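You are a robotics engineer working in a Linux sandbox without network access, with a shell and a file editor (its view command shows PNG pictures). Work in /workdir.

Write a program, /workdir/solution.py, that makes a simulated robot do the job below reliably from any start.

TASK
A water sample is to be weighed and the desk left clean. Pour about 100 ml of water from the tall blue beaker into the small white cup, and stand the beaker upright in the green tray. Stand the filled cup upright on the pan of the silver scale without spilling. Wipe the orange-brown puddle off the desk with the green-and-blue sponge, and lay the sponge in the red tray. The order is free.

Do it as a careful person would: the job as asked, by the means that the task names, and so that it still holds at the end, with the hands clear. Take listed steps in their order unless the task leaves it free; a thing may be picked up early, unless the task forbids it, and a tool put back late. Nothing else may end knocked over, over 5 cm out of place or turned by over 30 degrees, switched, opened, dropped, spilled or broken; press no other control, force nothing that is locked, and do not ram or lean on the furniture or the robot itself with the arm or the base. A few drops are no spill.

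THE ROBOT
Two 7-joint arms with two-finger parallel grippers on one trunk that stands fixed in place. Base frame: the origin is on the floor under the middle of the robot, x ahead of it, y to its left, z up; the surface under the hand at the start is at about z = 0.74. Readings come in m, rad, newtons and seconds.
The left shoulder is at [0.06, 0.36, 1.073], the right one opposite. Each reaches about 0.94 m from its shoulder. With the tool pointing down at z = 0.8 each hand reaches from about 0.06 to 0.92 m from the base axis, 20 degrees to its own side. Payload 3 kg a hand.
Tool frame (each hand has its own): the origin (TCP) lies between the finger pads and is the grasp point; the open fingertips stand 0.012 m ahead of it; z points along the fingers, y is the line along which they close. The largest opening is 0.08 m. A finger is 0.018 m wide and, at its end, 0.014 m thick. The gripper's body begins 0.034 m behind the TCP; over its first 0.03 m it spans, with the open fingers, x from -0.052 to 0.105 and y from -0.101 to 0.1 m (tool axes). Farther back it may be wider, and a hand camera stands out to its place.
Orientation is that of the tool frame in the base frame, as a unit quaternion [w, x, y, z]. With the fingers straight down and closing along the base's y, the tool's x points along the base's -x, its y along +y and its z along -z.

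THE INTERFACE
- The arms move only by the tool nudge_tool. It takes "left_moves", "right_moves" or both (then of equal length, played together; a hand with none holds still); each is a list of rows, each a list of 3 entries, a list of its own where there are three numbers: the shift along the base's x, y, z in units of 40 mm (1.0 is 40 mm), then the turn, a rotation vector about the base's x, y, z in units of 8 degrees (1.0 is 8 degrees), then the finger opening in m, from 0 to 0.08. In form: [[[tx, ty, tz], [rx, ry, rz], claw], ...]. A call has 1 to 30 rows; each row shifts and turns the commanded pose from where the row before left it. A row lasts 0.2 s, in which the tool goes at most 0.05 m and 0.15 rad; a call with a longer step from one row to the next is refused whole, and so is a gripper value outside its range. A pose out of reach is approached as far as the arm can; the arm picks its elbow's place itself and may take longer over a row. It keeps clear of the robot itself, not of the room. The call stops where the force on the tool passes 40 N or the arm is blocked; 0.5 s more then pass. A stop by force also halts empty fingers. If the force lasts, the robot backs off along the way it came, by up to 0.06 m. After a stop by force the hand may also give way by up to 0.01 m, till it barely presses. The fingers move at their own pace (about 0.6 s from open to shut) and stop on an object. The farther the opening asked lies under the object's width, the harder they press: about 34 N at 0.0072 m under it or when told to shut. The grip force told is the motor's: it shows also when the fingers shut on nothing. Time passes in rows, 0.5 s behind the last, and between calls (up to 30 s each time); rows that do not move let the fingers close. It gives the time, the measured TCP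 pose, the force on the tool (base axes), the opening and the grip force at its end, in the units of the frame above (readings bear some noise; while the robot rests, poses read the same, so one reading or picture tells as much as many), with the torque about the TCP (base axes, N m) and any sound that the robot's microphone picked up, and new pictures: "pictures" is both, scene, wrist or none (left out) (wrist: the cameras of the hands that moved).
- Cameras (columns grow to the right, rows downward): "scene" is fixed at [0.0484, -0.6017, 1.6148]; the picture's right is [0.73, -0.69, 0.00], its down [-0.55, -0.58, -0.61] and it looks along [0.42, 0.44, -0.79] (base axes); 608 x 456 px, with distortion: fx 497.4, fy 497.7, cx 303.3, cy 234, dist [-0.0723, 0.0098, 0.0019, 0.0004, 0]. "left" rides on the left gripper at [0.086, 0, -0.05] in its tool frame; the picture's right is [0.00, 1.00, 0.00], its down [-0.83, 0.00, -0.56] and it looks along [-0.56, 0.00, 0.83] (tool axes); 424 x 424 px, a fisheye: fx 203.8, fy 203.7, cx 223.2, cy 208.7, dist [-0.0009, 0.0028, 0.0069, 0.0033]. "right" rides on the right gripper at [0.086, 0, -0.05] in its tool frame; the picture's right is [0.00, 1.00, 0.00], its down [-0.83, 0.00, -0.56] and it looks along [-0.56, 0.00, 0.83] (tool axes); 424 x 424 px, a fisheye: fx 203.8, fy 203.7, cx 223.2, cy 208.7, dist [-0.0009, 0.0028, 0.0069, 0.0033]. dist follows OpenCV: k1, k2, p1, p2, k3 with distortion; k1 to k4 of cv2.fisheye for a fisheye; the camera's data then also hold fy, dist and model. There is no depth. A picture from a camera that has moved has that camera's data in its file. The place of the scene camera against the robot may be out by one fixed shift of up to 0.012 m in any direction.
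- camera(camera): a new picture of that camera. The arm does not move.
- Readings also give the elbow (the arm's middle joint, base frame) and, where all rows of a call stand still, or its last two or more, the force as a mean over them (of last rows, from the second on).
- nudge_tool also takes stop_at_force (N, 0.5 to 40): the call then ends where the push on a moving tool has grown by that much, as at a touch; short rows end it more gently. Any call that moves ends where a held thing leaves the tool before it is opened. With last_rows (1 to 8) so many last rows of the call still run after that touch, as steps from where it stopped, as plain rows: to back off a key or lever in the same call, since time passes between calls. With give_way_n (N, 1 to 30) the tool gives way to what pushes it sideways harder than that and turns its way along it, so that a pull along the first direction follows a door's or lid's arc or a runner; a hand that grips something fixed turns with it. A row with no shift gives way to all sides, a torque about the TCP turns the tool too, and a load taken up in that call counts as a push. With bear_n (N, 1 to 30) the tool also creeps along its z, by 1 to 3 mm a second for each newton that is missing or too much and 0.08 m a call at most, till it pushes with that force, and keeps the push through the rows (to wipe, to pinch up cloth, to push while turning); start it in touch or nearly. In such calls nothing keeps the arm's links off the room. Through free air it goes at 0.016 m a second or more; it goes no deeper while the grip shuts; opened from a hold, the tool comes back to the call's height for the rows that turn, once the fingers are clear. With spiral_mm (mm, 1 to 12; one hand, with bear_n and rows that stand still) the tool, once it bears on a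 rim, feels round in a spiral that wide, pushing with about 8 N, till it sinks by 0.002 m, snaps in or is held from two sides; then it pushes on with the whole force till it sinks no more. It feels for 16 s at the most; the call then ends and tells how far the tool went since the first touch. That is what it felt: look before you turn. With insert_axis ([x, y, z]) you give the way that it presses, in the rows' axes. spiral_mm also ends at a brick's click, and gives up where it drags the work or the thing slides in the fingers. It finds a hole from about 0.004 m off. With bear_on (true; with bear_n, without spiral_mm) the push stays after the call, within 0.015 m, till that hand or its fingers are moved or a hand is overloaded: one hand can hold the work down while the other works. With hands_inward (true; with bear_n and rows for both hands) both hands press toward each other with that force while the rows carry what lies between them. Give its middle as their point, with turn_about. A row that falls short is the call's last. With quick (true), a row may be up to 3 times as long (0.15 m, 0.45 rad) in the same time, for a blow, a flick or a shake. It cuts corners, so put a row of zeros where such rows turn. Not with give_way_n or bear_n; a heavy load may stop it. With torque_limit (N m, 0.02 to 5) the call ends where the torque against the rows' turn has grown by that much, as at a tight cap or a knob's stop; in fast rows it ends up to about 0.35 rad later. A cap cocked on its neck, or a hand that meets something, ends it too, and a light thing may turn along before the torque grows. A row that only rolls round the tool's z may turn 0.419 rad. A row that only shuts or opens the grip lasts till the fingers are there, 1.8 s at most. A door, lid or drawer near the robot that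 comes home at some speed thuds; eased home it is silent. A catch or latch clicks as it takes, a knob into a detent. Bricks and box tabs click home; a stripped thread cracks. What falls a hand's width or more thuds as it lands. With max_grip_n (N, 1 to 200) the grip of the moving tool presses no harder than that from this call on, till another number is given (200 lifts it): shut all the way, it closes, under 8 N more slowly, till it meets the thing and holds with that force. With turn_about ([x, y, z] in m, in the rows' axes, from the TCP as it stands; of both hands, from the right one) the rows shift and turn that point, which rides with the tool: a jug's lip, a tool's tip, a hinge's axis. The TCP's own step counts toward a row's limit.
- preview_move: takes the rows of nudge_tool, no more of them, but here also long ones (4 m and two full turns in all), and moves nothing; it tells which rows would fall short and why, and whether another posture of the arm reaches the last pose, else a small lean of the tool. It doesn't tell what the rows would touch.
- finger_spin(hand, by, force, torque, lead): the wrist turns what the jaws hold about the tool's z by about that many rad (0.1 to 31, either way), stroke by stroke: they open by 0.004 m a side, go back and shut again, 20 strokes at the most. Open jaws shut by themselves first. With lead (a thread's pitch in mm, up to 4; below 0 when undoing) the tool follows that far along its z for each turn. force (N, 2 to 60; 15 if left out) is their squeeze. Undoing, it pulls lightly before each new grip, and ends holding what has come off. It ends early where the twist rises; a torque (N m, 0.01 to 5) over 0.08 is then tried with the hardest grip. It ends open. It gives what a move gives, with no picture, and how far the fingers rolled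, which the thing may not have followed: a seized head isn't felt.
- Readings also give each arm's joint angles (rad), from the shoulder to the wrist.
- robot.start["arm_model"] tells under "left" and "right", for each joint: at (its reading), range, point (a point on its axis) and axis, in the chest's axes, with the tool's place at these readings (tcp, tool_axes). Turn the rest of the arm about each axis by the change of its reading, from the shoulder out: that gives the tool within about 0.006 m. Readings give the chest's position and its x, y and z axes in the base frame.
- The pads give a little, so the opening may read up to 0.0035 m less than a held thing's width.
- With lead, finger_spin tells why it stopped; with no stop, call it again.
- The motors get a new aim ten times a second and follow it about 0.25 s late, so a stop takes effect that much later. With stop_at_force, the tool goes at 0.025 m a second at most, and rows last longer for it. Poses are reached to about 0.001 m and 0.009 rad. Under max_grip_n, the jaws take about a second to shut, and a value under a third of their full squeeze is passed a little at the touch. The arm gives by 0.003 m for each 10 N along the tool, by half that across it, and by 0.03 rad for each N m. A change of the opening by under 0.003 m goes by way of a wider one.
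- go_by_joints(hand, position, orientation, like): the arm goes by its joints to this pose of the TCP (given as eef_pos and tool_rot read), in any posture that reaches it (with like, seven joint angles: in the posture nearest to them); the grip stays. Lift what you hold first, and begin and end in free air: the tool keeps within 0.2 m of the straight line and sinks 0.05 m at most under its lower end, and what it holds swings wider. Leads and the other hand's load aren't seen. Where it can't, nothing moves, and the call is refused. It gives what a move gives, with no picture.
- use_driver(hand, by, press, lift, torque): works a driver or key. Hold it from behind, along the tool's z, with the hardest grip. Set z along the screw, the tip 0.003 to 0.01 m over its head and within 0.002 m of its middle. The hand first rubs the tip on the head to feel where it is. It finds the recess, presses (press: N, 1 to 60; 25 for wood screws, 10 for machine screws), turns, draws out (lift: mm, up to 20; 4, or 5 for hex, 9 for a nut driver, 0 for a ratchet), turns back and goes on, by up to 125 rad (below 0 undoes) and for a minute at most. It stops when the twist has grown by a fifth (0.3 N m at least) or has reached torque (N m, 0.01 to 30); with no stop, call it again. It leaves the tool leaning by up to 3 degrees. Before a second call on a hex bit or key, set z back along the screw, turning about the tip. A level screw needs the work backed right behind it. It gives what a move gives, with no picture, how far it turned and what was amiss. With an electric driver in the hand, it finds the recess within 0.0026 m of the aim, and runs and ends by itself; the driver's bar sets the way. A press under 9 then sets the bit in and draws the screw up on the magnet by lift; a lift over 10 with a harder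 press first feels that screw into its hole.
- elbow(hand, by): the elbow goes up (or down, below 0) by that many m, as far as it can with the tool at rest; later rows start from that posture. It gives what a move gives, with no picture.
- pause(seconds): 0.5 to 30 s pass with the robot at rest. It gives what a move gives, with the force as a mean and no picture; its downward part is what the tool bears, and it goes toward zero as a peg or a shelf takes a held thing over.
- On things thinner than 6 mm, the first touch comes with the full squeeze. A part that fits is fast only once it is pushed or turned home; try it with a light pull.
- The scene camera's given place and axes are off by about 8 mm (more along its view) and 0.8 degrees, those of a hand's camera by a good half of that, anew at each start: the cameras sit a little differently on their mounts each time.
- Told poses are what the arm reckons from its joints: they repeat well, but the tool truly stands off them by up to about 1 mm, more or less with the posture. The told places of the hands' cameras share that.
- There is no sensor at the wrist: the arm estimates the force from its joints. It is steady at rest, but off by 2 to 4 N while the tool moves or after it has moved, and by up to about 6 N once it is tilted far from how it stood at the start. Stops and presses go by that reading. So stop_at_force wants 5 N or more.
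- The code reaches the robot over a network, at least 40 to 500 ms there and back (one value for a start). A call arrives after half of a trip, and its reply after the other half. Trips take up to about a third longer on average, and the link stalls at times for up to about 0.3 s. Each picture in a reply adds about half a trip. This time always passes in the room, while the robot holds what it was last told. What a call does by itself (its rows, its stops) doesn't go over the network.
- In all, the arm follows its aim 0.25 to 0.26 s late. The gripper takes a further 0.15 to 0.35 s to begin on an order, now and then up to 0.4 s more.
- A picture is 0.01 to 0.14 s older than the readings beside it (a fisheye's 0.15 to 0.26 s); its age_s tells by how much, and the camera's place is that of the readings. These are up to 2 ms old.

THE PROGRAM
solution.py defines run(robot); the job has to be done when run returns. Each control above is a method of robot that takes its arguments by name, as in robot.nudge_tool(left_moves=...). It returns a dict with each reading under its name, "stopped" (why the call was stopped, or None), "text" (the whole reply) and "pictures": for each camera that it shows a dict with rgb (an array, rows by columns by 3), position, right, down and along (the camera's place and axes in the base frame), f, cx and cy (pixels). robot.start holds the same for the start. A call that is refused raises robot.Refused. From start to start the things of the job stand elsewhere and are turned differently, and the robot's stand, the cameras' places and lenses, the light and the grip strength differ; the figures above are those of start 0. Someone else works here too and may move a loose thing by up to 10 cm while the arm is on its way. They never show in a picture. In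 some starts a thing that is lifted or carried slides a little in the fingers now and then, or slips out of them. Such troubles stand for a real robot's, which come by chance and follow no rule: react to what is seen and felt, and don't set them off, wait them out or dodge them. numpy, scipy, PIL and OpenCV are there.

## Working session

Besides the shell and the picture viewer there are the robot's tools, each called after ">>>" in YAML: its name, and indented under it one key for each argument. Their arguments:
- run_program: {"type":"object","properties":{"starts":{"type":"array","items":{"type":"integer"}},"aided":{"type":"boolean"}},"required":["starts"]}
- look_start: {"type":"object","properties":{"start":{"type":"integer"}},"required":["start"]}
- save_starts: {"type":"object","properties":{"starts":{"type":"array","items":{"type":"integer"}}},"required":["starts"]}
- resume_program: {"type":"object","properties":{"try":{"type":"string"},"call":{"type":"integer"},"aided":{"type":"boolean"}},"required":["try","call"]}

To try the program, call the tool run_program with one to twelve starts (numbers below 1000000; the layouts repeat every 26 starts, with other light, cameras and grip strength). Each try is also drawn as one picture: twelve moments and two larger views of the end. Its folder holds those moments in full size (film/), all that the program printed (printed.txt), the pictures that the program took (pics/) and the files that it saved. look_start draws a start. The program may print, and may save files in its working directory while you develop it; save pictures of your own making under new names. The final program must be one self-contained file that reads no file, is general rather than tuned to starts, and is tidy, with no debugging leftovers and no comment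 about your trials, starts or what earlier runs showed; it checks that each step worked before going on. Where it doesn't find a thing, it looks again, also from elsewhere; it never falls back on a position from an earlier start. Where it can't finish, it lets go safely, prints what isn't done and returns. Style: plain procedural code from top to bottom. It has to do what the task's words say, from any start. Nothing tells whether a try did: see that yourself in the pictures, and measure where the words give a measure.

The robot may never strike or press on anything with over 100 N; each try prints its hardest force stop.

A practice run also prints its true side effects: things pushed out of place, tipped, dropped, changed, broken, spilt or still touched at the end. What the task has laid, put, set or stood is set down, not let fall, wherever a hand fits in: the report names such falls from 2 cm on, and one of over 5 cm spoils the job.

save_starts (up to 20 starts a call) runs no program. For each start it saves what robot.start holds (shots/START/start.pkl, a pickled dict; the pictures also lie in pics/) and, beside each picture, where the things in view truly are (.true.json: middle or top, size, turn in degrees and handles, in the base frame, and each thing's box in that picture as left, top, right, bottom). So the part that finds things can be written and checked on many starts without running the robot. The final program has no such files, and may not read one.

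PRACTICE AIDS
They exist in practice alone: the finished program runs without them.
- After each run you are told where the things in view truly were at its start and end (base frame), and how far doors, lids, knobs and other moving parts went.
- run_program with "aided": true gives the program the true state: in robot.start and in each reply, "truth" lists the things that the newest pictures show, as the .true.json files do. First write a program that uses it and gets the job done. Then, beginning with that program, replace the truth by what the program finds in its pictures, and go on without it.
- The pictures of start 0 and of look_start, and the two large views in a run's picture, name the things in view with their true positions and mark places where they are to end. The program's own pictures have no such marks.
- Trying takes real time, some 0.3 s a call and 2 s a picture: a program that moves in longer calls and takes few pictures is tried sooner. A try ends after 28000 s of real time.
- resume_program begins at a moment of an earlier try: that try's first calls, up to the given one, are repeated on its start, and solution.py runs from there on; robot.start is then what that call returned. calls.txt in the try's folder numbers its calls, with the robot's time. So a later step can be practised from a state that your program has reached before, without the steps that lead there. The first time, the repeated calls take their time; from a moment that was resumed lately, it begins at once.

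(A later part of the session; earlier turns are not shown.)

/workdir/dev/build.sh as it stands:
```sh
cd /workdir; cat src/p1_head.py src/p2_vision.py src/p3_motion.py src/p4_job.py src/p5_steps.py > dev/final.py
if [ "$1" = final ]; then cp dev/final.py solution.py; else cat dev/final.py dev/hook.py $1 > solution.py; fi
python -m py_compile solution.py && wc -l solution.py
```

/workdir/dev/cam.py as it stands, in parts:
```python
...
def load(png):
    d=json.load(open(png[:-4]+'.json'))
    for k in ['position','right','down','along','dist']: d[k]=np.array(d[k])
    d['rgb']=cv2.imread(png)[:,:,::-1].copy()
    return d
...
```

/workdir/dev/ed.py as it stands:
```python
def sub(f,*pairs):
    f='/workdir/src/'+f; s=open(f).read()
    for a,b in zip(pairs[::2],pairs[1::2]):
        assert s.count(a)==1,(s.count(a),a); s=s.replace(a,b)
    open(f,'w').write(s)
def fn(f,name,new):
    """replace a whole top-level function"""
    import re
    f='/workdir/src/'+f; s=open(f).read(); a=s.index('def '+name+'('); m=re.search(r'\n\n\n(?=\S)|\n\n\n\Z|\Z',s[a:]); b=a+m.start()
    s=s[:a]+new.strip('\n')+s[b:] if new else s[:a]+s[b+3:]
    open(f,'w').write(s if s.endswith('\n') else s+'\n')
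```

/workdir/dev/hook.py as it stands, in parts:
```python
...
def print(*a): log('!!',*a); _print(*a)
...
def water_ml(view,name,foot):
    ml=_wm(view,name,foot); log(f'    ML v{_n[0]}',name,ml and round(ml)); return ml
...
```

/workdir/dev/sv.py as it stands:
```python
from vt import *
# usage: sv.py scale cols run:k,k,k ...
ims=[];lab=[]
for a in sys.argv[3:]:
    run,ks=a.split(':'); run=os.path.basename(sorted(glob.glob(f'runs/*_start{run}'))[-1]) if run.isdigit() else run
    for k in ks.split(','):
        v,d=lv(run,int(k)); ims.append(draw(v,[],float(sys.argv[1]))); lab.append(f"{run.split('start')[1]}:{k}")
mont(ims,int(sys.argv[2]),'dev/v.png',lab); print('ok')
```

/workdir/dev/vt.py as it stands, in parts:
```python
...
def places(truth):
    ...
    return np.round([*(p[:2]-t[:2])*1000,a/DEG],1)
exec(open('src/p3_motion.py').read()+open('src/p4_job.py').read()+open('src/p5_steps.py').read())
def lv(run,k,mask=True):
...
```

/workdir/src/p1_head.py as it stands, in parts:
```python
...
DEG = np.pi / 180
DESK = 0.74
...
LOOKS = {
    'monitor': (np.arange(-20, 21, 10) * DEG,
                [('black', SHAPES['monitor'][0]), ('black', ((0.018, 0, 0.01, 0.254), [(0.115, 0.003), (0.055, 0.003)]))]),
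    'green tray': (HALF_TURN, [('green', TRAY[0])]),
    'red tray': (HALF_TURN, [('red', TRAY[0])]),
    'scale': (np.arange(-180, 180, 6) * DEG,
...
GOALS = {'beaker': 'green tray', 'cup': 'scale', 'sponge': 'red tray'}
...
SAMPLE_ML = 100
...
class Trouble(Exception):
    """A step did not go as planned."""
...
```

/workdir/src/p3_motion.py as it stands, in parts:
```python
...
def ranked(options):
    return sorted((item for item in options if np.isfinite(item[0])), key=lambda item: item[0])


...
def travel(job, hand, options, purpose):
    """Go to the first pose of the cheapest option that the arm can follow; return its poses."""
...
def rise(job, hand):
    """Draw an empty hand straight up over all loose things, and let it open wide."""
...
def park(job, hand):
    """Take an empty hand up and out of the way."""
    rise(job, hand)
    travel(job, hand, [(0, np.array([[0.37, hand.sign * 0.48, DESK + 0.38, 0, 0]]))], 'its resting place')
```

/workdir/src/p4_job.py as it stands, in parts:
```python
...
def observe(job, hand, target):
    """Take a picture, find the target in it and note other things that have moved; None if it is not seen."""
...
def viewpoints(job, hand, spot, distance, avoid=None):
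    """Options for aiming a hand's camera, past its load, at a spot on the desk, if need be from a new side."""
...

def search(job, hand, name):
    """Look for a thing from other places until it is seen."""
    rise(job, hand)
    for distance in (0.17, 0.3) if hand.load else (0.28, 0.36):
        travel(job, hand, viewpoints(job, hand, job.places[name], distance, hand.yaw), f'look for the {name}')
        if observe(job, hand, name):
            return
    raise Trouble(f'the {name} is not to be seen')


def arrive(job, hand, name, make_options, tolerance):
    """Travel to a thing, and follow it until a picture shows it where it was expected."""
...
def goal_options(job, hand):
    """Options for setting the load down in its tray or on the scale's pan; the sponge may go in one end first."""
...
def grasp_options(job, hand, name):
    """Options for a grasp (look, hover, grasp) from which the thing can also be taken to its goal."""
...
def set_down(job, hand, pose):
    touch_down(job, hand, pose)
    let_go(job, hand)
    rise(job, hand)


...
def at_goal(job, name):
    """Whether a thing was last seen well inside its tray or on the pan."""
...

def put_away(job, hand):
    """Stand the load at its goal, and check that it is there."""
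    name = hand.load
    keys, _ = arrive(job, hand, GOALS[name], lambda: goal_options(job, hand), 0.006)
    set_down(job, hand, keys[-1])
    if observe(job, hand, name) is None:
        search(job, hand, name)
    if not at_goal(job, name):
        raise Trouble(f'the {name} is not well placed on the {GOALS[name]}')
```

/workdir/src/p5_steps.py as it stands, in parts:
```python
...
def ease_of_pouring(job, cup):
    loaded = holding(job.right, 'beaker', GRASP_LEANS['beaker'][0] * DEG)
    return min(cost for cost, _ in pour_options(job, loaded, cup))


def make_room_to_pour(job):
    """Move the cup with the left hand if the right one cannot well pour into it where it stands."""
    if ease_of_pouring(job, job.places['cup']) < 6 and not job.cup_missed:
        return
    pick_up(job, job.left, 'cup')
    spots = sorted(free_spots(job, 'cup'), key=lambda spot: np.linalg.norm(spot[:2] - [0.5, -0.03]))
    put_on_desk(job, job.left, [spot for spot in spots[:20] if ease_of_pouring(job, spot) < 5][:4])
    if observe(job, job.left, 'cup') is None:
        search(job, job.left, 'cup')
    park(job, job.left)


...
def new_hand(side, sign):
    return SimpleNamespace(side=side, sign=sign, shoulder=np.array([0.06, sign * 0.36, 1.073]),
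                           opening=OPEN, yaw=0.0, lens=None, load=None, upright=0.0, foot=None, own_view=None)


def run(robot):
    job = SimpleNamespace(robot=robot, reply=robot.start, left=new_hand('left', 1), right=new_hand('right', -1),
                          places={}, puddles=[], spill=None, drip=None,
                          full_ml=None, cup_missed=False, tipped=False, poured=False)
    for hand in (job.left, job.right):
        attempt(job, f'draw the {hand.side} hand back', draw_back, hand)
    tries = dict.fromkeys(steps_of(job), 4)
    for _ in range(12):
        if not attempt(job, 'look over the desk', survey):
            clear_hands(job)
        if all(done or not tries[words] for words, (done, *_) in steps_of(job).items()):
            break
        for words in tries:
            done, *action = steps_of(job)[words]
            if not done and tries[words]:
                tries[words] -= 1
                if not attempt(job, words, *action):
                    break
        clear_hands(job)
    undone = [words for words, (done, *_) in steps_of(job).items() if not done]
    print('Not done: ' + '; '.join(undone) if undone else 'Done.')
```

```bash
cd /workdir/src; cat > /tmp/e.py <<'E'
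from ed import *
fn('p4_job.py','search','''
def search(job, hand, name):
    """Look for a thing from other places until it is seen; return that view."""
    rise(job, hand)
    for distance in (0.17, 0.3) if hand.load else (0.28, 0.36):
        travel(job, hand, viewpoints(job, hand, job.places[name], distance, hand.yaw), f'look for the {name}')
        view = observe(job, hand, name)
        if view:
            return view
    raise Trouble(f'the {name} is not to be seen')
''')
fn('p4_job.py','put_away','''
def put_away(job, hand):
    """Stand the load at its goal, and check that it is there; return the view that shows it."""
    name = hand.load
    keys, _ = arrive(job, hand, GOALS[name], lambda: goal_options(job, hand), 0.006)
    set_down(job, hand, keys[-1])
    view = observe(job, hand, name) or search(job, hand, name)
    if not at_goal(job, name):
        raise Trouble(f'the {name} is not well placed on the {GOALS[name]}')
    return view
''')
sub('p5_steps.py',"""    if observe(job, job.left, 'cup') is None:
        search(job, job.left, 'cup')
""","""    if not observe(job, job.left, 'cup'):
        search(job, job.left, 'cup')
""","""    put_away(job, hand)
    park(job, hand)
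""","""    view = put_away(job, hand)
    if name == 'cup':
        job.weighed_ml = water_ml(view, 'cup', job.places['cup'][[0, 1, 3]])
    park(job, hand)
""","tipped=False, poured=False)","tipped=False, poured=False, weighed_ml=None)",
"""    print('Not done: '""","""    if job.poured and job.weighed_ml is not None and job.weighed_ml < 0.7 * SAMPLE_ML:
        undone.append(f'keep the sample in the cup (about {job.weighed_ml:.0f} ml are left)')
    print('Not done: '""")
E
PYTHONPATH=../dev python /tmp/e.py; cd ..; sh dev/build.sh; cat > dev/lay.py <<'E'
from vt import *
import json
def layout(s):
    T={}
    for g in sorted(glob.glob(f'/workdir/shots/{s}/*.true.json')+glob.glob(f'/workdir/shots/{s}/pics/*.true.json')):
        j=json.load(open(g)); j=j if isinstance(j,list) else j.get('things',j)
        T.update(places(j))
    for k in T: T[k][3]=DESK
    return T
def mkjob(P): return SimpleNamespace(places=P,left=new_hand('left',1),right=new_hand('right',-1),puddles=[])
if __name__=='__main__':
  for s in range(26):
    P=layout(s); job=mkjob(P); miss=set(LOOKS)-set(P); t=time.time()
    if 'monitor' not in P: print(s,'missing',miss); continue
    best=lambda o:(lambda r:(round(r[0][0],1),*np.round(r[0][1][-1,3:]/DEG).astype(int).tolist()) if r else None)(ranked(o))
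    print(s,miss or '','ease',round(ease_of_pouring(job,P['cup']),1),*[(n[0],best(grasp_options(job,h,n))) for n,h in(('beaker',job.right),('cup',job.left),('sponge',job.left)) if n in P],round(time.time()-t,1))
E
python dev/lay.py | sed 's/np.float64//g'
```

```text
1192 solution.py
0  ease 1.2 ('b', ((2.5), 130, -35)) ('c', ((0.0), 0, 0)) ('s', ((1.9), -31, 0)) 1.5
1  ease 2.9 ('b', ((2.5), 126, -35)) ('c', ((0.0), -1, 0)) ('s', ((4.0), 12, 0)) 1.9
2  ease 3.0 ('b', ((1.9), 7, -35)) ('c', ((0.1), 3, 0)) ('s', ((12.2), -58, -24)) 1.7
3  ease 1.6 ('b', ((2.3), 84, -35)) ('c', ((0.2), -28, 0)) ('s', ((3.5), -1, -12)) 1.6
4  ease 0.7 ('b', ((2.1), -2, -35)) ('c', ((0.0), 2, 0)) ('s', ((5.0), 37, 10)) 1.6
5  ease 0.9 ('b', ((2.5), 119, -35)) ('c', ((0.0), 4, 0)) ('s', ((2.1), -93, 0)) 1.6
6  ease 1.4 ('b', ((2.5), 112, -35)) ('c', ((0.0), 1, 0)) ('s', ((2.8), 14, 0)) 1.5
7  ease 0.7 ('b', ((2.1), 48, -35)) ('c', ((0.2), -42, 0)) ('s', ((3.5), -124, 0)) 1.6
8  ease 1.7 ('b', ((2.2), 56, -35)) ('c', ((0.2), -45, 0)) ('s', ((5.7), -73, 0)) 1.5
9  ease 0.8 ('b', ((2.3), 75, -35)) ('c', ((0.3), -63, 0)) ('s', ((1.6), -39, 0)) 1.6
10  ease 1.0 ('b', ((2.3), 89, -35)) ('c', ((1.0), -17, 15)) ('s', ((1.7), -98, 0)) 1.7
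11  ease 0.8 ('b', ((2.1), 41, -35)) ('c', ((2.4), -48, -30)) ('s', ((2.4), 16, 0)) 1.8
12  ease 2.2 ('b', ((2.2), -56, -35)) ('c', ((0.0), -5, 0)) ('s', ((10.3), 2, -24)) 1.6
13  ease 2.6 ('b', ((1.9), -3, -35)) ('c', ((0.0), 3, 0)) ('s', ((3.5), 29, 0)) 1.7
14  ease 0.6 ('b', ((2.2), 65, -35)) ('c', ((0.0), 1, 0)) ('s', ((5.0), -137, 10)) 1.5
15  ease 0.7 ('b', ((2.4), 63, -35)) ('c', ((0.2), -28, 0)) ('s', ((3.5), -100, 0)) 1.5
16  ease 0.7 ('b', ((2.2), 67, -35)) ('c', ((0.1), 5, 0)) ('s', ((7.8), -80, -24)) 1.6
17  ease 0.7 ('b', ((2.3), -7, -35)) ('c', ((0.1), 7, 0)) ('s', ((9.2), -35, -24)) 1.6
18  ease 0.6 ('b', ((2.5), 120, -35)) ('c', ((0.0), 0, 0)) ('s', ((8.6), -97, -24)) 1.6
19  ease 0.7 ('b', ((2.1), 1, -35)) ('c', ((0.6), 17, 0)) ('s', ((4.1), 55, -12)) 1.6
20  ease 0.6 ('b', ((2.4), 94, -35)) ('c', ((0.0), -4, 0)) ('s', ((2.9), 10, 0)) 1.6
21  ease 0.7 ('b', ((2.5), 115, -35)) ('c', ((0.1), 4, 0)) ('s', ((9.7), -71, -24)) 1.4
22  ease 0.6 ('b', ((2.0), -5, -35)) ('c', ((2.8), -183, -15)) ('s', ((5.2), -85, 0)) 1.6
23  ease 0.7 ('b', ((1.9), 1, -35)) ('c', ((0.0), -4, 0)) ('s', ((8.1), -76, -24)) 1.5
24  ease 3.9 ('b', ((2.4), 103, -35)) ('c', ((0.8), -2, 15)) ('s', ((10.5), -10, -32)) 1.6
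25 missing {'monitor'}
```

>>> run_program:
  starts: [65,66,67,68,69,70,71,72,73,74,75,76]
  aided: true

```text
start 65: the program ran to its end; ended at 227 s after 144 calls; force stops 0; side effects: none; picture: runs/025_start65/film.png
truly, at the start (base frame, m): blue beaker middle [0.358, -0.088, 0.8], turned -91.0 degrees; small white cup middle [0.58, 0.091, 0.779], turned 100.0 degrees; green pass tray middle [0.463, -0.455, 0.752], turned -106.0 degrees; kitchen scale pan top [0.673, 0.27, 0.758], turned -90.0 degrees; sponge middle [0.422, 0.36, 0.756]; red rework tray middle [0.755, 0.04, 0.752], turned 90.0 degrees; small monitor middle [0.764, -0.304, 0.932], turned 90.0 degrees; kitchen scale tare button middle [0.569, 0.215, 0.759], slid to -0.0 (shut 0.0, open 0.002); kitchen scale middle [0.655, 0.27, 0.749], turned -90.0 degrees; guide rail middle [0.883, -0.099, 0.751], turned 98.0 degrees
truly, at the end (base frame, m): blue beaker middle [0.466, -0.455, 0.804], turned 3.0 degrees; small white cup middle [0.674, 0.27, 0.797], turned 104.0 degrees; green pass tray middle [0.463, -0.455, 0.752], turned -106.0 degrees; kitchen scale pan top [0.673, 0.27, 0.758], turned -90.0 degrees; sponge middle [0.756, 0.071, 0.76]; red rework tray middle [0.755, 0.04, 0.752], turned 90.0 degrees
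truly, parts that move: kitchen scale tare button slides from 0 (shut) to 2 (open) mm: -0 at the start, -0 to -0 on the way, -0 at the end
Done.

start 66: the program ran to its end; ended at 251 s after 144 calls; force stops 0; side effects: none; picture: runs/025_start66/film.png
truly, at the start (base frame, m): blue beaker middle [0.582, -0.311, 0.8], turned -106.0 degrees; small white cup middle [0.484, -0.043, 0.779], turned -165.0 degrees; green pass tray middle [0.357, -0.378, 0.752], turned -19.0 degrees; kitchen scale pan top [0.685, 0.22, 0.758], turned -90.0 degrees; sponge middle [0.426, 0.255, 0.756]; red rework tray middle [0.767, -0.01, 0.752], turned 90.0 degrees; kitchen scale tare button middle [0.581, 0.165, 0.759], slid to -0.0 (shut 0.0, open 0.002); small monitor middle [0.776, -0.354, 0.932], turned 90.0 degrees; kitchen scale middle [0.667, 0.22, 0.749], turned -90.0 degrees
truly, at the end (base frame, m): blue beaker middle [0.356, -0.378, 0.804], turned -130.0 degrees; small white cup middle [0.684, 0.221, 0.797], turned -164.0 degrees; green pass tray middle [0.357, -0.378, 0.752], turned -19.0 degrees; kitchen scale pan top [0.685, 0.22, 0.758], turned -90.0 degrees; sponge middle [0.767, 0.022, 0.76]; red rework tray middle [0.767, -0.01, 0.752], turned 90.0 degrees
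truly, parts that move: kitchen scale tare button slides from 0 (shut) to 2 (open) mm: -0 at the start, -0 to -0 on the way, -0 at the end
Done.

start 67: the program ran to its end; ended at 268 s after 143 calls; force stops 0; side effects: none; picture: runs/025_start67/film.png
truly, at the start (base frame, m): blue beaker middle [0.566, -0.192, 0.8], turned 90.0 degrees; small white cup middle [0.517, -0.063, 0.779], turned -131.0 degrees; green pass tray middle [0.514, -0.337, 0.752], turned 14.0 degrees; kitchen scale pan top [0.65, 0.22, 0.758], turned -90.0 degrees; sponge middle [0.414, 0.247, 0.756]; red rework tray middle [0.732, -0.01, 0.752], turned 90.0 degrees; small monitor middle [0.741, -0.354, 0.932], turned 90.0 degrees; kitchen scale tare button middle [0.546, 0.165, 0.759], slid to -0.0 (shut 0.0, open 0.002); kitchen scale middle [0.632, 0.22, 0.749], turned -90.0 degrees
truly, at the end (base frame, m): blue beaker middle [0.513, -0.338, 0.804], turned 150.0 degrees; small white cup middle [0.646, 0.22, 0.797], turned -130.0 degrees; green pass tray middle [0.514, -0.337, 0.752], turned 14.0 degrees; kitchen scale pan top [0.65, 0.22, 0.758], turned -90.0 degrees; sponge middle [0.733, 0.022, 0.76]; red rework tray middle [0.732, -0.01, 0.752], turned 90.0 degrees; small monitor middle [0.741, -0.354, 0.932], turned 90.0 degrees
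truly, parts that move: kitchen scale tare button slides from 0 (shut) to 2 (open) mm: -0 at the start, -0 to -0 on the way, -0 at the end
Done.

start 68: the program ran to its end; ended at 230 s after 147 calls; force stops 0; side effects: none; picture: runs/025_start68/film.png
truly, at the start (base frame, m): blue beaker middle [0.621, -0.288, 0.8], turned -106.0 degrees; small white cup middle [0.573, -0.072, 0.779], turned -65.0 degrees; green pass tray middle [0.419, -0.276, 0.752], turned -30.0 degrees; kitchen scale pan top [0.731, 0.27, 0.758], turned -90.0 degrees; sponge middle [0.354, 0.195, 0.756]; red rework tray middle [0.813, 0.04, 0.752], turned 90.0 degrees; small monitor middle [0.822, -0.304, 0.932], turned 90.0 degrees; kitchen scale tare button middle [0.627, 0.215, 0.759], slid to -0.0 (shut 0.0, open 0.002); kitchen scale middle [0.713, 0.27, 0.749], turned -90.0 degrees
truly, at the end (base frame, m): blue beaker middle [0.419, -0.276, 0.804], turned -85.0 degrees; small white cup middle [0.731, 0.27, 0.797], turned -62.0 degrees; green pass tray middle [0.419, -0.276, 0.752], turned -30.0 degrees; kitchen scale pan top [0.731, 0.27, 0.758], turned -90.0 degrees; sponge middle [0.812, 0.074, 0.76]; red rework tray middle [0.813, 0.04, 0.752], turned 90.0 degrees
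truly, parts that move: kitchen scale tare button slides from 0 (shut) to 2 (open) mm: -0 at the start, -0 to -0 on the way, -0 at the end
Done.

start 69: the program ran to its end; ended at 347 s after 206 calls; force stops 0; side effects: none; picture: runs/025_start69/film.png
truly, at the start (base frame, m): blue beaker middle [0.523, 0.006, 0.8], turned 177.0 degrees; small white cup middle [0.497, 0.178, 0.779], turned 62.0 degrees; green pass tray middle [0.64, -0.301, 0.752], turned 81.0 degrees; kitchen scale pan top [0.738, 0.27, 0.758], turned -90.0 degrees; sponge middle [0.333, 0.386, 0.756]; red rework tray middle [0.82, 0.04, 0.752], turned 90.0 degrees; kitchen scale tare button middle [0.634, 0.215, 0.759], slid to -0.0 (shut 0.0, open 0.002); kitchen scale middle [0.72, 0.27, 0.749], turned -90.0 degrees; small monitor middle [0.83, -0.304, 0.932], turned 90.0 degrees
truly, at the end (base frame, m): blue beaker middle [0.633, -0.343, 0.804], turned 110.0 degrees; small white cup middle [0.738, 0.269, 0.797], turned 62.0 degrees; green pass tray middle [0.64, -0.301, 0.752], turned 81.0 degrees; kitchen scale pan top [0.738, 0.27, 0.758], turned -90.0 degrees; sponge middle [0.82, 0.07, 0.76]; red rework tray middle [0.82, 0.04, 0.752], turned 90.0 degrees
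truly, parts that move: kitchen scale tare button slides from 0 (shut) to 2 (open) mm: -0 at the start, -0 to -0 on the way, -0 at the end
Trying to lay the sponge in the red tray: the red tray does not stay in one place
Done.

start 70: the program ran to its end; ended at 566 s after 326 calls; force stops 0; side effects: sponge was laid on the spill, not wiped over it; picture: runs/025_start70/film.png
truly, at the start (base frame, m): blue beaker middle [0.65, -0.362, 0.8], turned -83.0 degrees; small white cup middle [0.511, -0.098, 0.779], turned 64.0 degrees; green pass tray middle [0.35, -0.216, 0.752], turned 94.0 degrees; kitchen scale pan top [0.696, 0.17, 0.758], turned -90.0 degrees; sponge middle [0.355, 0.238, 0.756]; red rework tray middle [0.778, -0.06, 0.752], turned 90.0 degrees; kitchen scale tare button middle [0.592, 0.115, 0.759], slid to -0.0 (shut 0.0, open 0.002); kitchen scale middle [0.678, 0.17, 0.749], turned -90.0 degrees; small monitor middle [0.787, -0.404, 0.932], turned 90.0 degrees
truly, at the end (base frame, m): blue beaker middle [0.348, -0.215, 0.804], turned -118.0 degrees; small white cup middle [0.694, 0.17, 0.797], turned 63.0 degrees; green pass tray middle [0.35, -0.216, 0.752], turned 94.0 degrees; kitchen scale pan top [0.696, 0.17, 0.758], turned -90.0 degrees; sponge middle [0.777, -0.026, 0.76]; red rework tray middle [0.778, -0.06, 0.752], turned 90.0 degrees
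truly, parts that move: kitchen scale tare button slides from 0 (shut) to 2 (open) mm: -0 at the start, -0 to -0 on the way, -0 at the end
Trying to wipe up the puddle: the left hand has no clear way to the wet place
Trying to wipe up the puddle: the left hand has no clear way to the wet place
Trying to wipe up the puddle: the left hand has no clear way to the wet place
Trying to wipe up the puddle: the left hand has no clear way to the wet place
Not done: wipe up the puddle

start 71: the program ran to its end; ended at 218 s after 145 calls; force stops 0; side effects: none; picture: runs/025_start71/film.png
truly, at the start (base frame, m): blue beaker middle [0.551, -0.061, 0.8], turned -97.0 degrees; small white cup middle [0.608, 0.067, 0.779], turned 72.0 degrees; green pass tray middle [0.618, -0.412, 0.752], turned 122.0 degrees; kitchen scale pan top [0.738, 0.27, 0.758], turned -90.0 degrees; sponge middle [0.398, 0.21, 0.756]; red rework tray middle [0.783, 0.053, 0.752], turned -171.0 degrees; small monitor middle [0.829, -0.304, 0.932], turned 90.0 degrees; kitchen scale tare button middle [0.634, 0.215, 0.759], slid to -0.0 (shut 0.0, open 0.002); kitchen scale middle [0.72, 0.27, 0.749], turned -90.0 degrees
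truly, at the end (base frame, m): blue beaker middle [0.619, -0.411, 0.804], turned 29.0 degrees; small white cup middle [0.737, 0.269, 0.797], turned 78.0 degrees; green pass tray middle [0.618, -0.412, 0.752], turned 122.0 degrees; kitchen scale pan top [0.738, 0.27, 0.758], turned -90.0 degrees; sponge middle [0.752, 0.047, 0.76]; red rework tray middle [0.783, 0.053, 0.752], turned -171.0 degrees
truly, parts that move: kitchen scale tare button slides from 0 (shut) to 2 (open) mm: -0 at the start, -0 to -0 on the way, -0 at the end
Done.

start 72: the program ran to its end; ended at 429 s after 256 calls; force stops 0; side effects: white cup tipped; spilled 70 ml or g; sponge was laid on the spill, not wiped over it; something was spilt; picture: runs/025_start72/film.png
truly, at the start (base frame, m): blue beaker middle [0.688, -0.143, 0.8], turned 113.0 degrees; small white cup middle [0.469, -0.104, 0.779], turned -100.0 degrees; green pass tray middle [0.459, -0.42, 0.752], turned 113.0 degrees; kitchen scale pan top [0.755, 0.22, 0.758], turned -90.0 degrees; sponge middle [0.452, 0.136, 0.756]; red rework tray middle [0.77, 0.005, 0.752], turned -3.0 degrees; kitchen scale tare button middle [0.651, 0.165, 0.759], slid to -0.0 (shut 0.0, open 0.002); kitchen scale middle [0.737, 0.22, 0.749], turned -90.0 degrees; small monitor middle [0.846, -0.354, 0.932], turned 90.0 degrees
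truly, at the end (base frame, m): blue beaker middle [0.455, -0.421, 0.804], turned 103.0 degrees; small white cup middle [0.492, -0.024, 0.773], turned -159.0 degrees; green pass tray middle [0.459, -0.42, 0.752], turned 113.0 degrees; kitchen scale pan top [0.755, 0.22, 0.758], turned -90.0 degrees; sponge middle [0.741, 0.007, 0.76]; red rework tray middle [0.77, 0.005, 0.752], turned -3.0 degrees
truly, parts that move: kitchen scale tare button slides from 0 (shut) to 2 (open) mm: -0 at the start, -0 to -0 on the way, -0 at the end
Trying to stand the cup on the scale: the cup slipped out of the left hand
Trying to stand the cup on the scale: the cup is not to be seen
Trying to stand the cup on the scale: the cup is not to be seen
Trying to stand the cup on the scale: the cup is not to be seen
Not done: stand the cup on the scale

start 73: the program ran to its end; ended at 287 s after 177 calls; force stops 0; side effects: none; picture: runs/025_start73/film.png
truly, at the start (base frame, m): blue beaker middle [0.607, -0.266, 0.8], turned 153.0 degrees; small white cup middle [0.515, -0.029, 0.779], turned 112.0 degrees; green pass tray middle [0.402, -0.383, 0.752], turned -79.0 degrees; kitchen scale pan top [0.677, 0.27, 0.758], turned -90.0 degrees; sponge middle [0.319, 0.278, 0.756]; red rework tray middle [0.759, 0.04, 0.752], turned 90.0 degrees; small monitor middle [0.768, -0.304, 0.932], turned 90.0 degrees; kitchen scale tare button middle [0.573, 0.215, 0.759], slid to -0.0 (shut 0.0, open 0.002); kitchen scale middle [0.659, 0.27, 0.749], turned -90.0 degrees
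truly, at the end (base frame, m): blue beaker middle [0.403, -0.384, 0.804], turned 95.0 degrees; small white cup middle [0.676, 0.269, 0.797], turned 114.0 degrees; green pass tray middle [0.402, -0.383, 0.752], turned -79.0 degrees; kitchen scale pan top [0.677, 0.27, 0.758], turned -90.0 degrees; sponge middle [0.758, 0.075, 0.76]; red rework tray middle [0.759, 0.04, 0.752], turned 90.0 degrees
truly, parts that move: kitchen scale tare button slides from 0 (shut) to 2 (open) mm: -0 at the start, -0 to -0 on the way, -0 at the end
Trying to stand the cup on the scale: the cup is not to be seen
Done.

start 74: the program ran to its end; ended at 266 s after 146 calls; force stops 0; side effects: none; picture: runs/025_start74/film.png
truly, at the start (base frame, m): blue beaker middle [0.477, -0.163, 0.8], turned -74.0 degrees; small white cup middle [0.585, -0.217, 0.779], turned 160.0 degrees; green pass tray middle [0.563, -0.39, 0.752], turned 169.0 degrees; kitchen scale pan top [0.708, 0.17, 0.758], turned -90.0 degrees; sponge middle [0.509, 0.126, 0.756]; red rework tray middle [0.742, -0.021, 0.752], turned 177.0 degrees; kitchen scale middle [0.69, 0.17, 0.749], turned -90.0 degrees; kitchen scale tare button middle [0.604, 0.115, 0.759], slid to -0.0 (shut 0.0, open 0.002); small monitor middle [0.8, -0.404, 0.932], turned 90.0 degrees
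truly, at the end (base frame, m): blue beaker middle [0.563, -0.389, 0.804], turned 46.0 degrees; small white cup middle [0.705, 0.171, 0.797], turned 162.0 degrees; green pass tray middle [0.563, -0.39, 0.752], turned 169.0 degrees; kitchen scale pan top [0.708, 0.17, 0.758], turned -90.0 degrees; sponge middle [0.71, -0.02, 0.76]; red rework tray middle [0.742, -0.021, 0.752], turned 177.0 degrees
truly, parts that move: kitchen scale tare button slides from 0 (shut) to 2 (open) mm: -0 at the start, -0 to -0 on the way, -0 at the end
Done.

start 75: the program ran to its end; ended at 244 s after 145 calls; force stops 0; side effects: none; picture: runs/025_start75/film.png
truly, at the start (base frame, m): blue beaker middle [0.567, -0.054, 0.8], turned 6.0 degrees; small white cup middle [0.46, -0.103, 0.779], turned 56.0 degrees; green pass tray middle [0.513, -0.285, 0.752], turned -162.0 degrees; kitchen scale pan top [0.715, 0.22, 0.758], turned -90.0 degrees; sponge middle [0.325, 0.19, 0.756]; red rework tray middle [0.797, -0.01, 0.752], turned 90.0 degrees; small monitor middle [0.806, -0.354, 0.932], turned 90.0 degrees; kitchen scale tare button middle [0.611, 0.165, 0.759], slid to -0.0 (shut 0.0, open 0.002); kitchen scale middle [0.697, 0.22, 0.749], turned -90.0 degrees
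truly, at the end (base frame, m): blue beaker middle [0.512, -0.285, 0.804], turned 119.0 degrees; small white cup middle [0.712, 0.222, 0.797], turned 63.0 degrees; green pass tray middle [0.513, -0.285, 0.752], turned -162.0 degrees; kitchen scale pan top [0.715, 0.22, 0.758], turned -90.0 degrees; sponge middle [0.796, 0.023, 0.76]; red rework tray middle [0.797, -0.01, 0.752], turned 90.0 degrees
truly, parts that move: kitchen scale tare button slides from 0 (shut) to 2 (open) mm: -0 at the start, -0 to -0 on the way, -0 at the end
Done.

start 76: the program ran to its end; ended at 237 s after 146 calls; force stops 0; side effects: none; picture: runs/025_start76/film.png
truly, at the start (base frame, m): blue beaker middle [0.695, -0.214, 0.8], turned 58.0 degrees; small white cup middle [0.703, -0.043, 0.779], turned 113.0 degrees; green pass tray middle [0.48, -0.463, 0.752], turned -66.0 degrees; kitchen scale pan top [0.752, 0.22, 0.758], turned -90.0 degrees; sponge middle [0.329, 0.321, 0.756]; red rework tray middle [0.834, -0.01, 0.752], turned 90.0 degrees; small monitor middle [0.844, -0.354, 0.932], turned 90.0 degrees; kitchen scale tare button middle [0.648, 0.165, 0.759], slid to -0.0 (shut 0.0, open 0.002); kitchen scale middle [0.734, 0.22, 0.749], turned -90.0 degrees
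truly, at the end (base frame, m): blue beaker middle [0.479, -0.462, 0.804], turned 45.0 degrees; small white cup middle [0.748, 0.22, 0.797], turned 118.0 degrees; green pass tray middle [0.48, -0.463, 0.752], turned -66.0 degrees; kitchen scale pan top [0.752, 0.22, 0.758], turned -90.0 degrees; sponge middle [0.831, 0.023, 0.76]; red rework tray middle [0.834, -0.01, 0.752], turned 90.0 degrees
truly, parts that move: kitchen scale tare button slides from 0 (shut) to 2 (open) mm: -0 at the start, -0 to -0 on the way, -0 at the end
Done.
```

```bash
cd /workdir; sed -n '/stow>pick_up>arrive cup/,$p' runs/025_start72/log.txt | cut -c1-200 | head -12; echo; sed -n '/wet orange \[\]/,$p' runs/025_start69/log.txt | cut -c1-200 | head -16; echo;  grep -B4 -A3 "not to be seen" runs/025_start73/log.txt | cut -c1-200; echo; grep -E "wet|survey" runs/025_start70/log.txt | head -4 | cut -c1-330; grep -h -E "SLID|unreach" runs/025_*/log.txt | cut -c1-150
```

```text
  t115 v15 stow>pick_up>arrive cup SEEN err [ 2.1 -0.1] pose [0.468, -0.104, 0.9, -3.436, -0.226] moved {}
  t117 v16 stow>pick_up cup SEEN err [ 3.2 -0.4] pose [0.471, -0.104, 0.846, -3.551, 0.229] moved {}
  t126 HOLD cup stow>pick_up>move [ 3.8 -0.3 16.3] tilt 0 top -825 lean 0 w 0.0684
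  t129 SLID cup stow>put_away>arrive>travel>move [41.   6.5 81.2] tilt 76 top -773 lean 0 w 0.0
  t129 stow>put_away>arrive>travel>move {} stop=stopped in row 7 (left hand):  z=0.8542 F=[0.2, 0.0, 0.7] w=0.0 
!! Trying to stand the cup on the scale: the cup slipped out of the left hand
  t171 survey missing ['cup'] {'monitor': [0.845, -0.354], 'green tray': [0.458, -0.423], 'red tray': [0.775, 0.004], 'scale': [0.74, 0.219], 'beaker': [0.455, -0.421], 'cup': [0.532, -0.033], 'sponge
  t180 v23 stow>pick_up>arrive cup NOT SEEN err [40.5 -8.8] pose [0.533, -0.034, 0.899, 5.387, -0.234] moved {}
  t184 v24 stow>pick_up>arrive>search cup NOT SEEN err [40.5 -8.8] pose [0.519, -0.019, 0.928, -39.845, -14.974] moved {}
  t188 v25 stow>pick_up>arrive>search cup NOT SEEN err [40.5 -8.8] pose [0.531, 0.012, 1.004, -84.874, -14.956] moved {}
!! Trying to stand the cup on the scale: the cup is not to be seen
  t228 survey missing ['cup'] {'monitor': [0.845, -0.355], 'green tray': [0.457, -0.423], 'red tray': [0.775, 0.004], 'scale': [0.74, 0.22], 'beaker': [0.455, -0.421], 'cup': [0.532, -0.033], 'sponge'

  t189 v23 wet orange []
  t197 v24 stow>put_away>arrive red tray SEEN err [-35.2 -32.5] pose [0.824, 0.067, 0.808, -200.862, -23.955] moved {'red tray': [-38.0, -27.0]}
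  t200 v25 stow>put_away>arrive red tray SEEN err [-0.9  1. ] pose [0.752, 0.008, 0.808, -192.002, -23.924] moved {'red tray': [34.0, 34.0]}
  t204 v26 stow>put_away>arrive red tray SEEN err [-35.1 -32. ] pose [0.82, 0.073, 0.808, -185.823, -23.804] moved {'red tray': [-34.0, -33.0]}
  t208 v27 stow>put_away>arrive red tray SEEN err [-1.2  1.3] pose [0.753, 0.008, 0.808, -177.255, -24.019] moved {'red tray': [34.0, 33.0]}
  t212 v28 stow>put_away>arrive red tray SEEN err [-35.5 -31.7] pose [0.819, 0.073, 0.808, -185.286, -23.815] moved {'red tray': [-34.0, -33.0]}
  t217 v29 stow>put_away>arrive red tray SEEN err [-1.3  1.4] pose [0.753, 0.008, 0.808, -176.966, -24.372] moved {'red tray': [34.0, 33.0]}
!! Trying to lay the sponge in the red tray: the red tray does not stay in one place
  t225 clear_hands>stand_down>put_on_desk>set_down>touch_down {'stop_at_force': 5} stop=stopped in row 16 (left hand): z=0.7679 F=[1.3, 2.7, 4.7] w=0.0252 
  t227 clear_hands>stand_down>put_on_desk>set_down>touch_down {'stop_at_force': 7} stop=stopped in row 6 (left hand):  z=0.7624 F=[2.9, 1.4, 3.2] w=0.0252 
  t271 survey missing [] {'monitor': [0.83, -0.308], 'green tray': [0.641, -0.304], 'red tray': [0.822, 0.036], 'scale': [0.72, 0.266], 'beaker': [0.634, -0.344], 'cup': [0.735, 0.264], 'sponge': [0.6
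  t282 v36 stow>pick_up>arrive sponge SEEN err [ 0.4 -1.6] pose [0.639, 0.014, 0.9, 14.977, 10.043] moved {}
  t284 v37 stow>pick_up sponge SEEN err [-1.1 -0.6] pose [0.64, 0.018, 0.8, 14.536, 9.95] moved {}
  t293 HOLD sponge stow>pick_up>move [0.6 0.2 6.3] tilt None top 17 lean 0 w 0.0252
  t297 v38 stow>put_away>arrive red tray SEEN err [-0.1 -0.6] pose [0.822, 0.067, 0.808, -35.873, 10.194] moved {}
  t302 stow>put_away>set_down>touch_down {'stop_at_force': 5} stop=stopped in row 17 (left hand): z=0.7653 F=[-0.5, 2.5, -0.7] w=0.0252 

  t122 stow>put_away>set_down>touch_down {'stop_at_force': 5} stop=stopped in row 11 (left hand): z=0.813 F=[0.4, 0.1, 0.3] w=0.068 
  t126 v18 stow>put_away cup NOT SEEN err [ 1.4 -0.2] pose [0.677, 0.268, 0.91, 6.537, -0.101] moved {}
  t129 v19 stow>put_away>search cup NOT SEEN err [ 1.4 -0.2] pose [0.66, 0.281, 0.936, -38.506, -14.829] moved {}
  t133 v20 stow>put_away>search cup NOT SEEN err [ 1.4 -0.2] pose [0.669, 0.315, 1.01, -83.476, -15.048] moved {}
!! Trying to stand the cup on the scale: the cup is not to be seen
  t167 survey missing [] {'monitor': [0.768, -0.306], 'green tray': [0.401, -0.384], 'red tray': [0.761, 0.035], 'scale': [0.658, 0.266], 'beaker': [0.403, -0.384], 'cup': [0.672, 0.266], 'sponge': [0
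  t177 v27 wet drops []
  t179 v28 wet orange [(347, [0.405, 0.055])]

  t40 survey missing [] {'monitor': [0.786, -0.404], 'green tray': [0.348, -0.217], 'red tray': [0.777, -0.06], 'scale': [0.675, 0.17], 'beaker': [0.65, -0.359], 'cup': [0.51, -0.097], 'sponge': [0.353, 0.237]} puddle [360] [ 0.40273333 -0.03901111]
  t148 v19 wet drops []
  t151 v20 wet orange [(377, [0.404, -0.042])]
!! Trying to wipe up the puddle: the left hand has no clear way to the wet place
  t129 SLID cup stow>put_away>arrive>travel>move [41.   6.5 81.2] tilt 76 top -773 lean 0 w 0.0
  t168 SLID sponge wipe_desk>wipe>move [-1.6 -1.7  0.9] tilt None top 19 lean 0 w 0.0248
  t178 SLID sponge wipe_desk>wet_patches>wet_patches>travel>move [-6.4 -0.1  8.1] tilt None top 19 lean 0 w 0.0241
```

```bash
cd /workdir; awk '$2>116 && $2<134' runs/025_start72/calls.txt | tr '\n' ';'; cat > solution.py <<'E'
import numpy as np
def run(robot):
    def rep(r):
        print(round(r['t'],1),r['left_eef_pos'],r['left_gripper_width'],r['left_gripper_force'],str(r['stopped'])[27:60],[(np.round((np.array(t['centre'])-r['left_eef_pos'])*1000).tolist(),t['tilt']) for t in r.get('truth') or [] if 'cup' in t['name']])
    rep(robot.start)
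    for i in range(9):
        r=robot.nudge_tool(left_moves=[[[0.28,0.32,0.0],[0,0,0],0.0]]*1); rep(r)
        if r['stopped']: break
    rep(robot.pause(seconds=1))
E
python dev/sv.py 1 4 72:16,23,24 73:18,19,20 69:24,25
```

```text
62 116.2 s nudge_tool;63 117.3 s nudge_tool;64 118.6 s nudge_tool;65 121.3 s nudge_tool;66 123.7 s nudge_tool;67 125.8 s nudge_tool;68 126.4 s preview_move;69 128.6 s nudge_tool;70 130.4 s nudge_tool;71 131.9 s nudge_tool;72 132.3 s preview_move;ok
```

>>> resume_program:
  try: "025_start72"
  call: 67
  aided: true

```text
start 72: the program ran to its end; ended at 130 s after 2 calls; force stops 0; side effects: spilled 7 ml or g; sponge was laid on the spill, not wiped over it; something was spilt; picture: runs/026_start72/film.png
truly, at the start (base frame, m): blue beaker middle [0.688, -0.143, 0.8], turned 113.0 degrees; small white cup middle [0.469, -0.104, 0.779], turned -100.0 degrees; green pass tray middle [0.459, -0.42, 0.752], turned 113.0 degrees; kitchen scale pan top [0.755, 0.22, 0.758], turned -90.0 degrees; sponge middle [0.452, 0.136, 0.756]; red rework tray middle [0.77, 0.005, 0.752], turned -3.0 degrees; kitchen scale tare button middle [0.651, 0.165, 0.759], slid to -0.0 (shut 0.0, open 0.002); kitchen scale middle [0.737, 0.22, 0.749], turned -90.0 degrees; small monitor middle [0.846, -0.354, 0.932], turned 90.0 degrees
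truly, at the end (base frame, m): blue beaker middle [0.455, -0.421, 0.804], turned 103.0 degrees; small white cup middle [0.479, -0.103, 0.779], turned -90.0 degrees; green pass tray middle [0.459, -0.42, 0.752], turned 113.0 degrees; kitchen scale pan top [0.755, 0.22, 0.758], turned -90.0 degrees; sponge middle [0.452, 0.136, 0.756]; red rework tray middle [0.77, 0.005, 0.752], turned -3.0 degrees; kitchen scale tare button middle [0.651, 0.165, 0.759], slid to -0.0 (shut 0.0, open 0.002); kitchen scale middle [0.737, 0.22, 0.749], turned -90.0 degrees
truly, parts that move: kitchen scale tare button slides from 0 (shut) to 2 (open) mm: -0 at the start, -0 to -0 on the way, -0 at the end
125.8 [0.473, -0.104, 0.8413] 0.0684 31.9  [([-4.0, 0.0, -16.0], 0)]
128.1 [0.485, -0.0929, 0.8461] 0.0 25.0 ): the held thing left the tool;  [([-2.0, -6.0, -64.0], 6)]
130.0 [0.4849, -0.093, 0.8464] 0.0 25.2  [([-6.0, -10.0, -67.0], 0)]
```

View /workdir/dev/v.png

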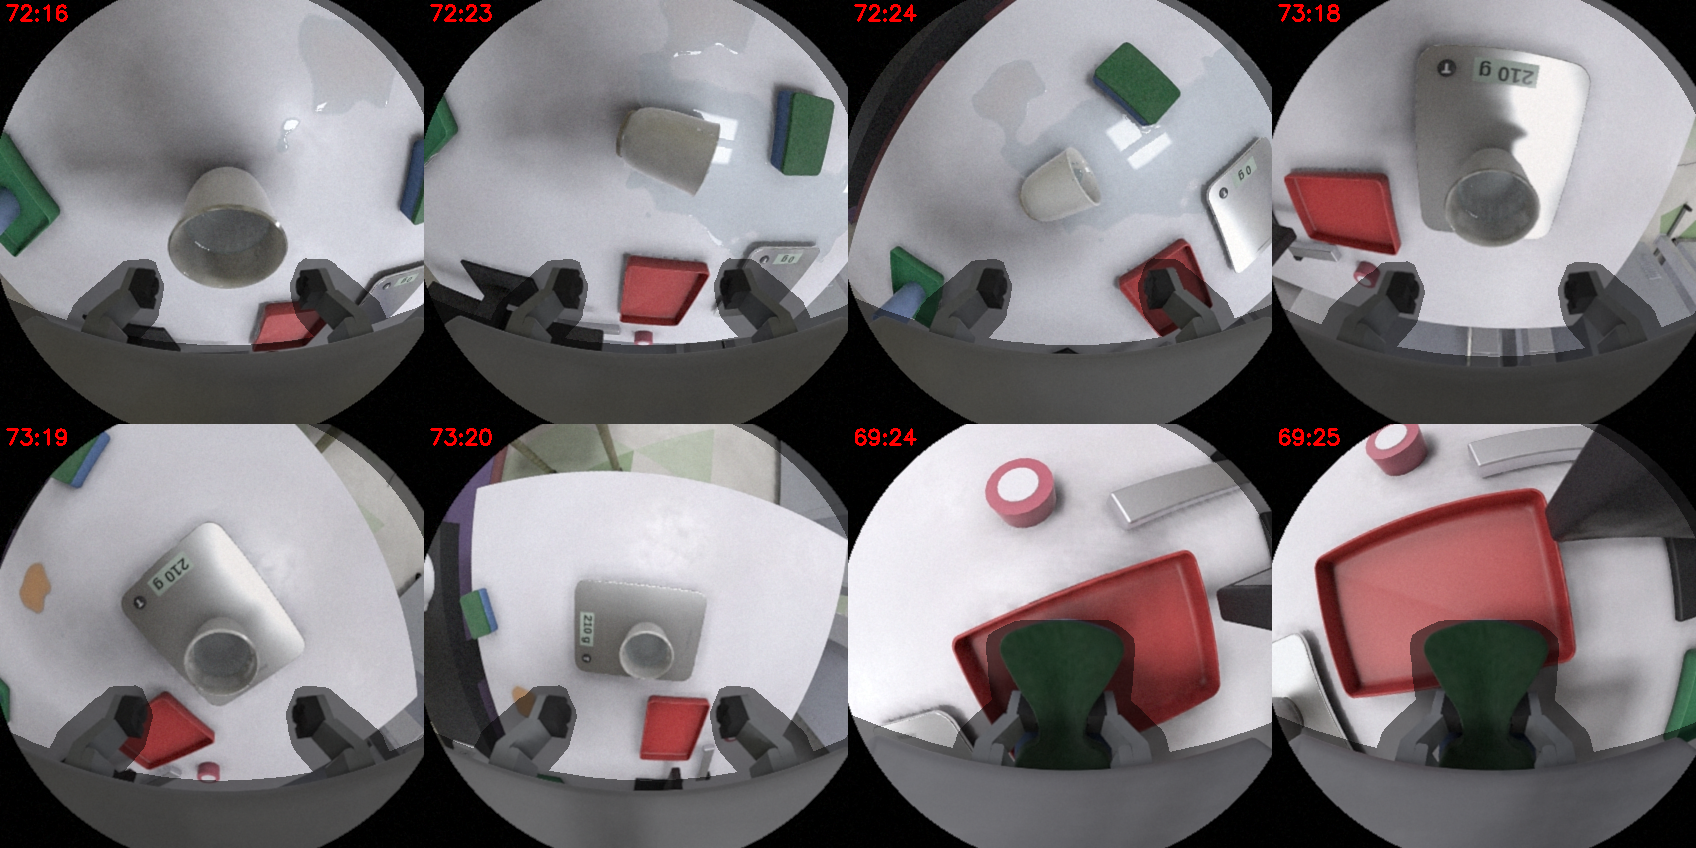

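```bash
cd /workdir; sed -n 1,22p runs/025_start72/log.txt | cut -c1-170; grep -h -E "wet drops \[\(" runs/02[15]*/log.txt; grep -E "TIP" runs/025*/log.txt | cut -c14-60 | tr '\n' ' '; python dev/sv.py 1 4 72:3,9,10,11,12,13,15,17; cat > solution.py <<'E'
def run(robot):
    pass
E
```

```text
  t41 survey missing [] {'monitor': [0.845, -0.354], 'green tray': [0.457, -0.423], 'red tray': [0.771, 0.005], 'scale': [0.74, 0.219], 'beaker': [0.687, -0.142], 'cup': 
  t52 v7 pour_sample>pick_up>arrive beaker SEEN err [-0.3 -0.4] pose [0.686, -0.14, 0.9, 93.922, -34.333] moved {}
  t54 v8 pour_sample>pick_up beaker SEEN err [ 0.1 -1.1] pose [0.687, -0.141, 0.888, 94.461, -35.284] moved {}
  t62 HOLD beaker pour_sample>pick_up>move [-24.5  -0.1  34.8] tilt 0 top -847 lean 0 w 0.0638
    inhand v9 [-0.000e+00 -1.000e-01 -1.044e+02] err [ 0.1 -0.3 -2.1]
    ML v9 beaker 157
    inhand v10 [-3.000e-01  1.000e-01 -1.037e+02] err [-0.2 -1.  -0.8]
  t71 v10 pour_sample>bring_to_cup>arrive cup SEEN err [ 0.7 -0.7] pose [0.4, -0.029, 0.891, 132.007, -35.122] moved {}
    TIP 132 82.3
    inhand v11 [   0.2   -0.4 -104.5] err [-0.4  1.3 -1.4]
  t75 v11 pour_sample>tip>tip cup SEEN err [-0.1 -0. ] pose [0.436, -0.066, 0.87, 132.2, 0.907] moved {}
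    inhand v12 [  -1.2    0.5 -120.5] err [ -0.5   0.9 -18.5]
  t86 v12 pour_sample>bring_to_cup>arrive cup SEEN err [ 0.1 -0.4] pose [0.4, -0.029, 0.89, 132.175, -35.195] moved {}
    ML v12 cup 98
    ML v12 beaker 85
    inhand v13 [  -2.    -0.5 -103.9] err [ 1.   0.4 -2. ]
  t94 v13 stow>put_away>arrive green tray SEEN err [-0.8  0.1] pose [0.458, -0.421, 0.906, 81.306, -34.744] moved {}
  t104 v14 stow>put_away beaker SEEN err [ 0.2 -0.1] pose [0.458, -0.419, 0.909, 80.87, -34.925] moved {}
  t115 v15 stow>pick_up>arrive cup SEEN err [ 2.1 -0.1] pose [0.468, -0.104, 0.9, -3.436, -0.226] moved {}
  t117 v16 stow>pick_up cup SEEN err [ 3.2 -0.4] pose [0.471, -0.104, 0.846, -3.551, 0.229] moved {}
  t126 HOLD cup stow>pick_up>move [ 3.8 -0.3 16.3] tilt 0 top -825 lean 0 w 0.0684
  t129 SLID cup stow>put_away>arrive>travel>move [41.   6.5 81.2] tilt 76 top -773 lean 0 w 0.0
t65/log.txt:    TIP 121 82.3 t66/log.txt:    TIP 132 82.3 t67/log.txt:    TIP 128 82.3 t68/log.txt:    TIP 124 82.3 t69/log.txt:    TIP -34 82.3 t70/log.txt:    TIP 125 82.3 t71/log.txt:    TIP 128 82.3 t72/log.txt:    TIP 132 82.3 t73/log.txt:    TIP 131 82.3 t74/log.txt:    TIP 110 82.3 t75/log.txt:    TIP 133 82.3 t76/log.txt:    TIP 106 82.3 Traceback (most recent call last):
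  File "/workdir/dev/sv.py", line 7, in <module>
    v,d=lv(run,int(k)); ims.append(draw(v,[],float(sys.argv[1]))); lab.append(f"{run.split('start')[1]}:{k}")
        ~~^^^^^^^^^^^^
  File "/workdir/dev/vt.py", line 38, in lv
    d=pickle.load(open(f'runs/{run}/v{k:03d}.pkl','rb')); lens=d['lens']
                  ~~~~^^^^^^^^^^^^^^^^^^^^^^^^^^^^^^^^^
FileNotFoundError: [Errno 2] No such file or directory: 'runs/026_start72/v003.pkl'
```

>>> resume_program:
  try: "025_start72"
  call: 62

```text
start 72: the program ran to its end; ended at 116 s after 0 calls; force stops 0; side effects: sponge was laid on the spill, not wiped over it; picture: runs/027_start72/film.png
truly, at the start (base frame, m): blue beaker middle [0.688, -0.143, 0.8], turned 113.0 degrees; small white cup middle [0.469, -0.104, 0.779], turned -100.0 degrees; green pass tray middle [0.459, -0.42, 0.752], turned 113.0 degrees; kitchen scale pan top [0.755, 0.22, 0.758], turned -90.0 degrees; sponge middle [0.452, 0.136, 0.756]; red rework tray middle [0.77, 0.005, 0.752], turned -3.0 degrees; kitchen scale tare button middle [0.651, 0.165, 0.759], slid to -0.0 (shut 0.0, open 0.002); kitchen scale middle [0.737, 0.22, 0.749], turned -90.0 degrees; small monitor middle [0.846, -0.354, 0.932], turned 90.0 degrees
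truly, at the end (base frame, m): blue beaker middle [0.455, -0.421, 0.804], turned 103.0 degrees; small white cup middle [0.469, -0.104, 0.779], turned -100.0 degrees; green pass tray middle [0.459, -0.42, 0.752], turned 113.0 degrees; kitchen scale pan top [0.755, 0.22, 0.758], turned -90.0 degrees; sponge middle [0.452, 0.136, 0.756]; red rework tray middle [0.77, 0.005, 0.752], turned -3.0 degrees; kitchen scale tare button middle [0.651, 0.165, 0.759], slid to -0.0 (shut 0.0, open 0.002); kitchen scale middle [0.737, 0.22, 0.749], turned -90.0 degrees
truly, parts that move: kitchen scale tare button slides from 0 (shut) to 2 (open) mm: -0 at the start, -0 to -0 on the way, -0 at the end
```

```bash
cd /workdir; sed -i "s#sorted(glob.glob(f'runs/\*_start{run}'))\[-1\]#[r for r in sorted(glob.glob(f'runs/*_start{run}')) if glob.glob(r+'/v*.pkl')][-1]#" dev/sv.py; python dev/sv.py 1 4 72:3,9,10,11,12,13,15,17; grep -h "inhand" runs/025*/log.txt | sed 's/.*err//' | tr -d '[]' | awk '{if($3<-4||$3>4||$1>3||$1<-3||$2>3||$2<-3)print; n++}END{print n}'; grep -h "ML" runs/025*/log.txt | awk '{printf "%s%s ",substr($3,1,1),$4}'
```

```text
ok
 -0.  -0.9 -4.1
  0.1  0.5 -5.5
  0.6 -0.  -4.7
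 -0.9  3.3 -4.9
  -0.5   0.9 -18.5
  0.9  0.5 -5.1
60
b156 c99 b63 c99 b163 c95 b61 c94 b155 c102 b58 c99 b166 c104 b61 c101 b155 c99 b57 c101 b160 c105 b61 c104 b155 c105 b56 c102 b157 c98 b85 b156 c101 b58 b159 c104 b60 c99 b160 c102 b57 c99 b156 c95 b130 c97 
```

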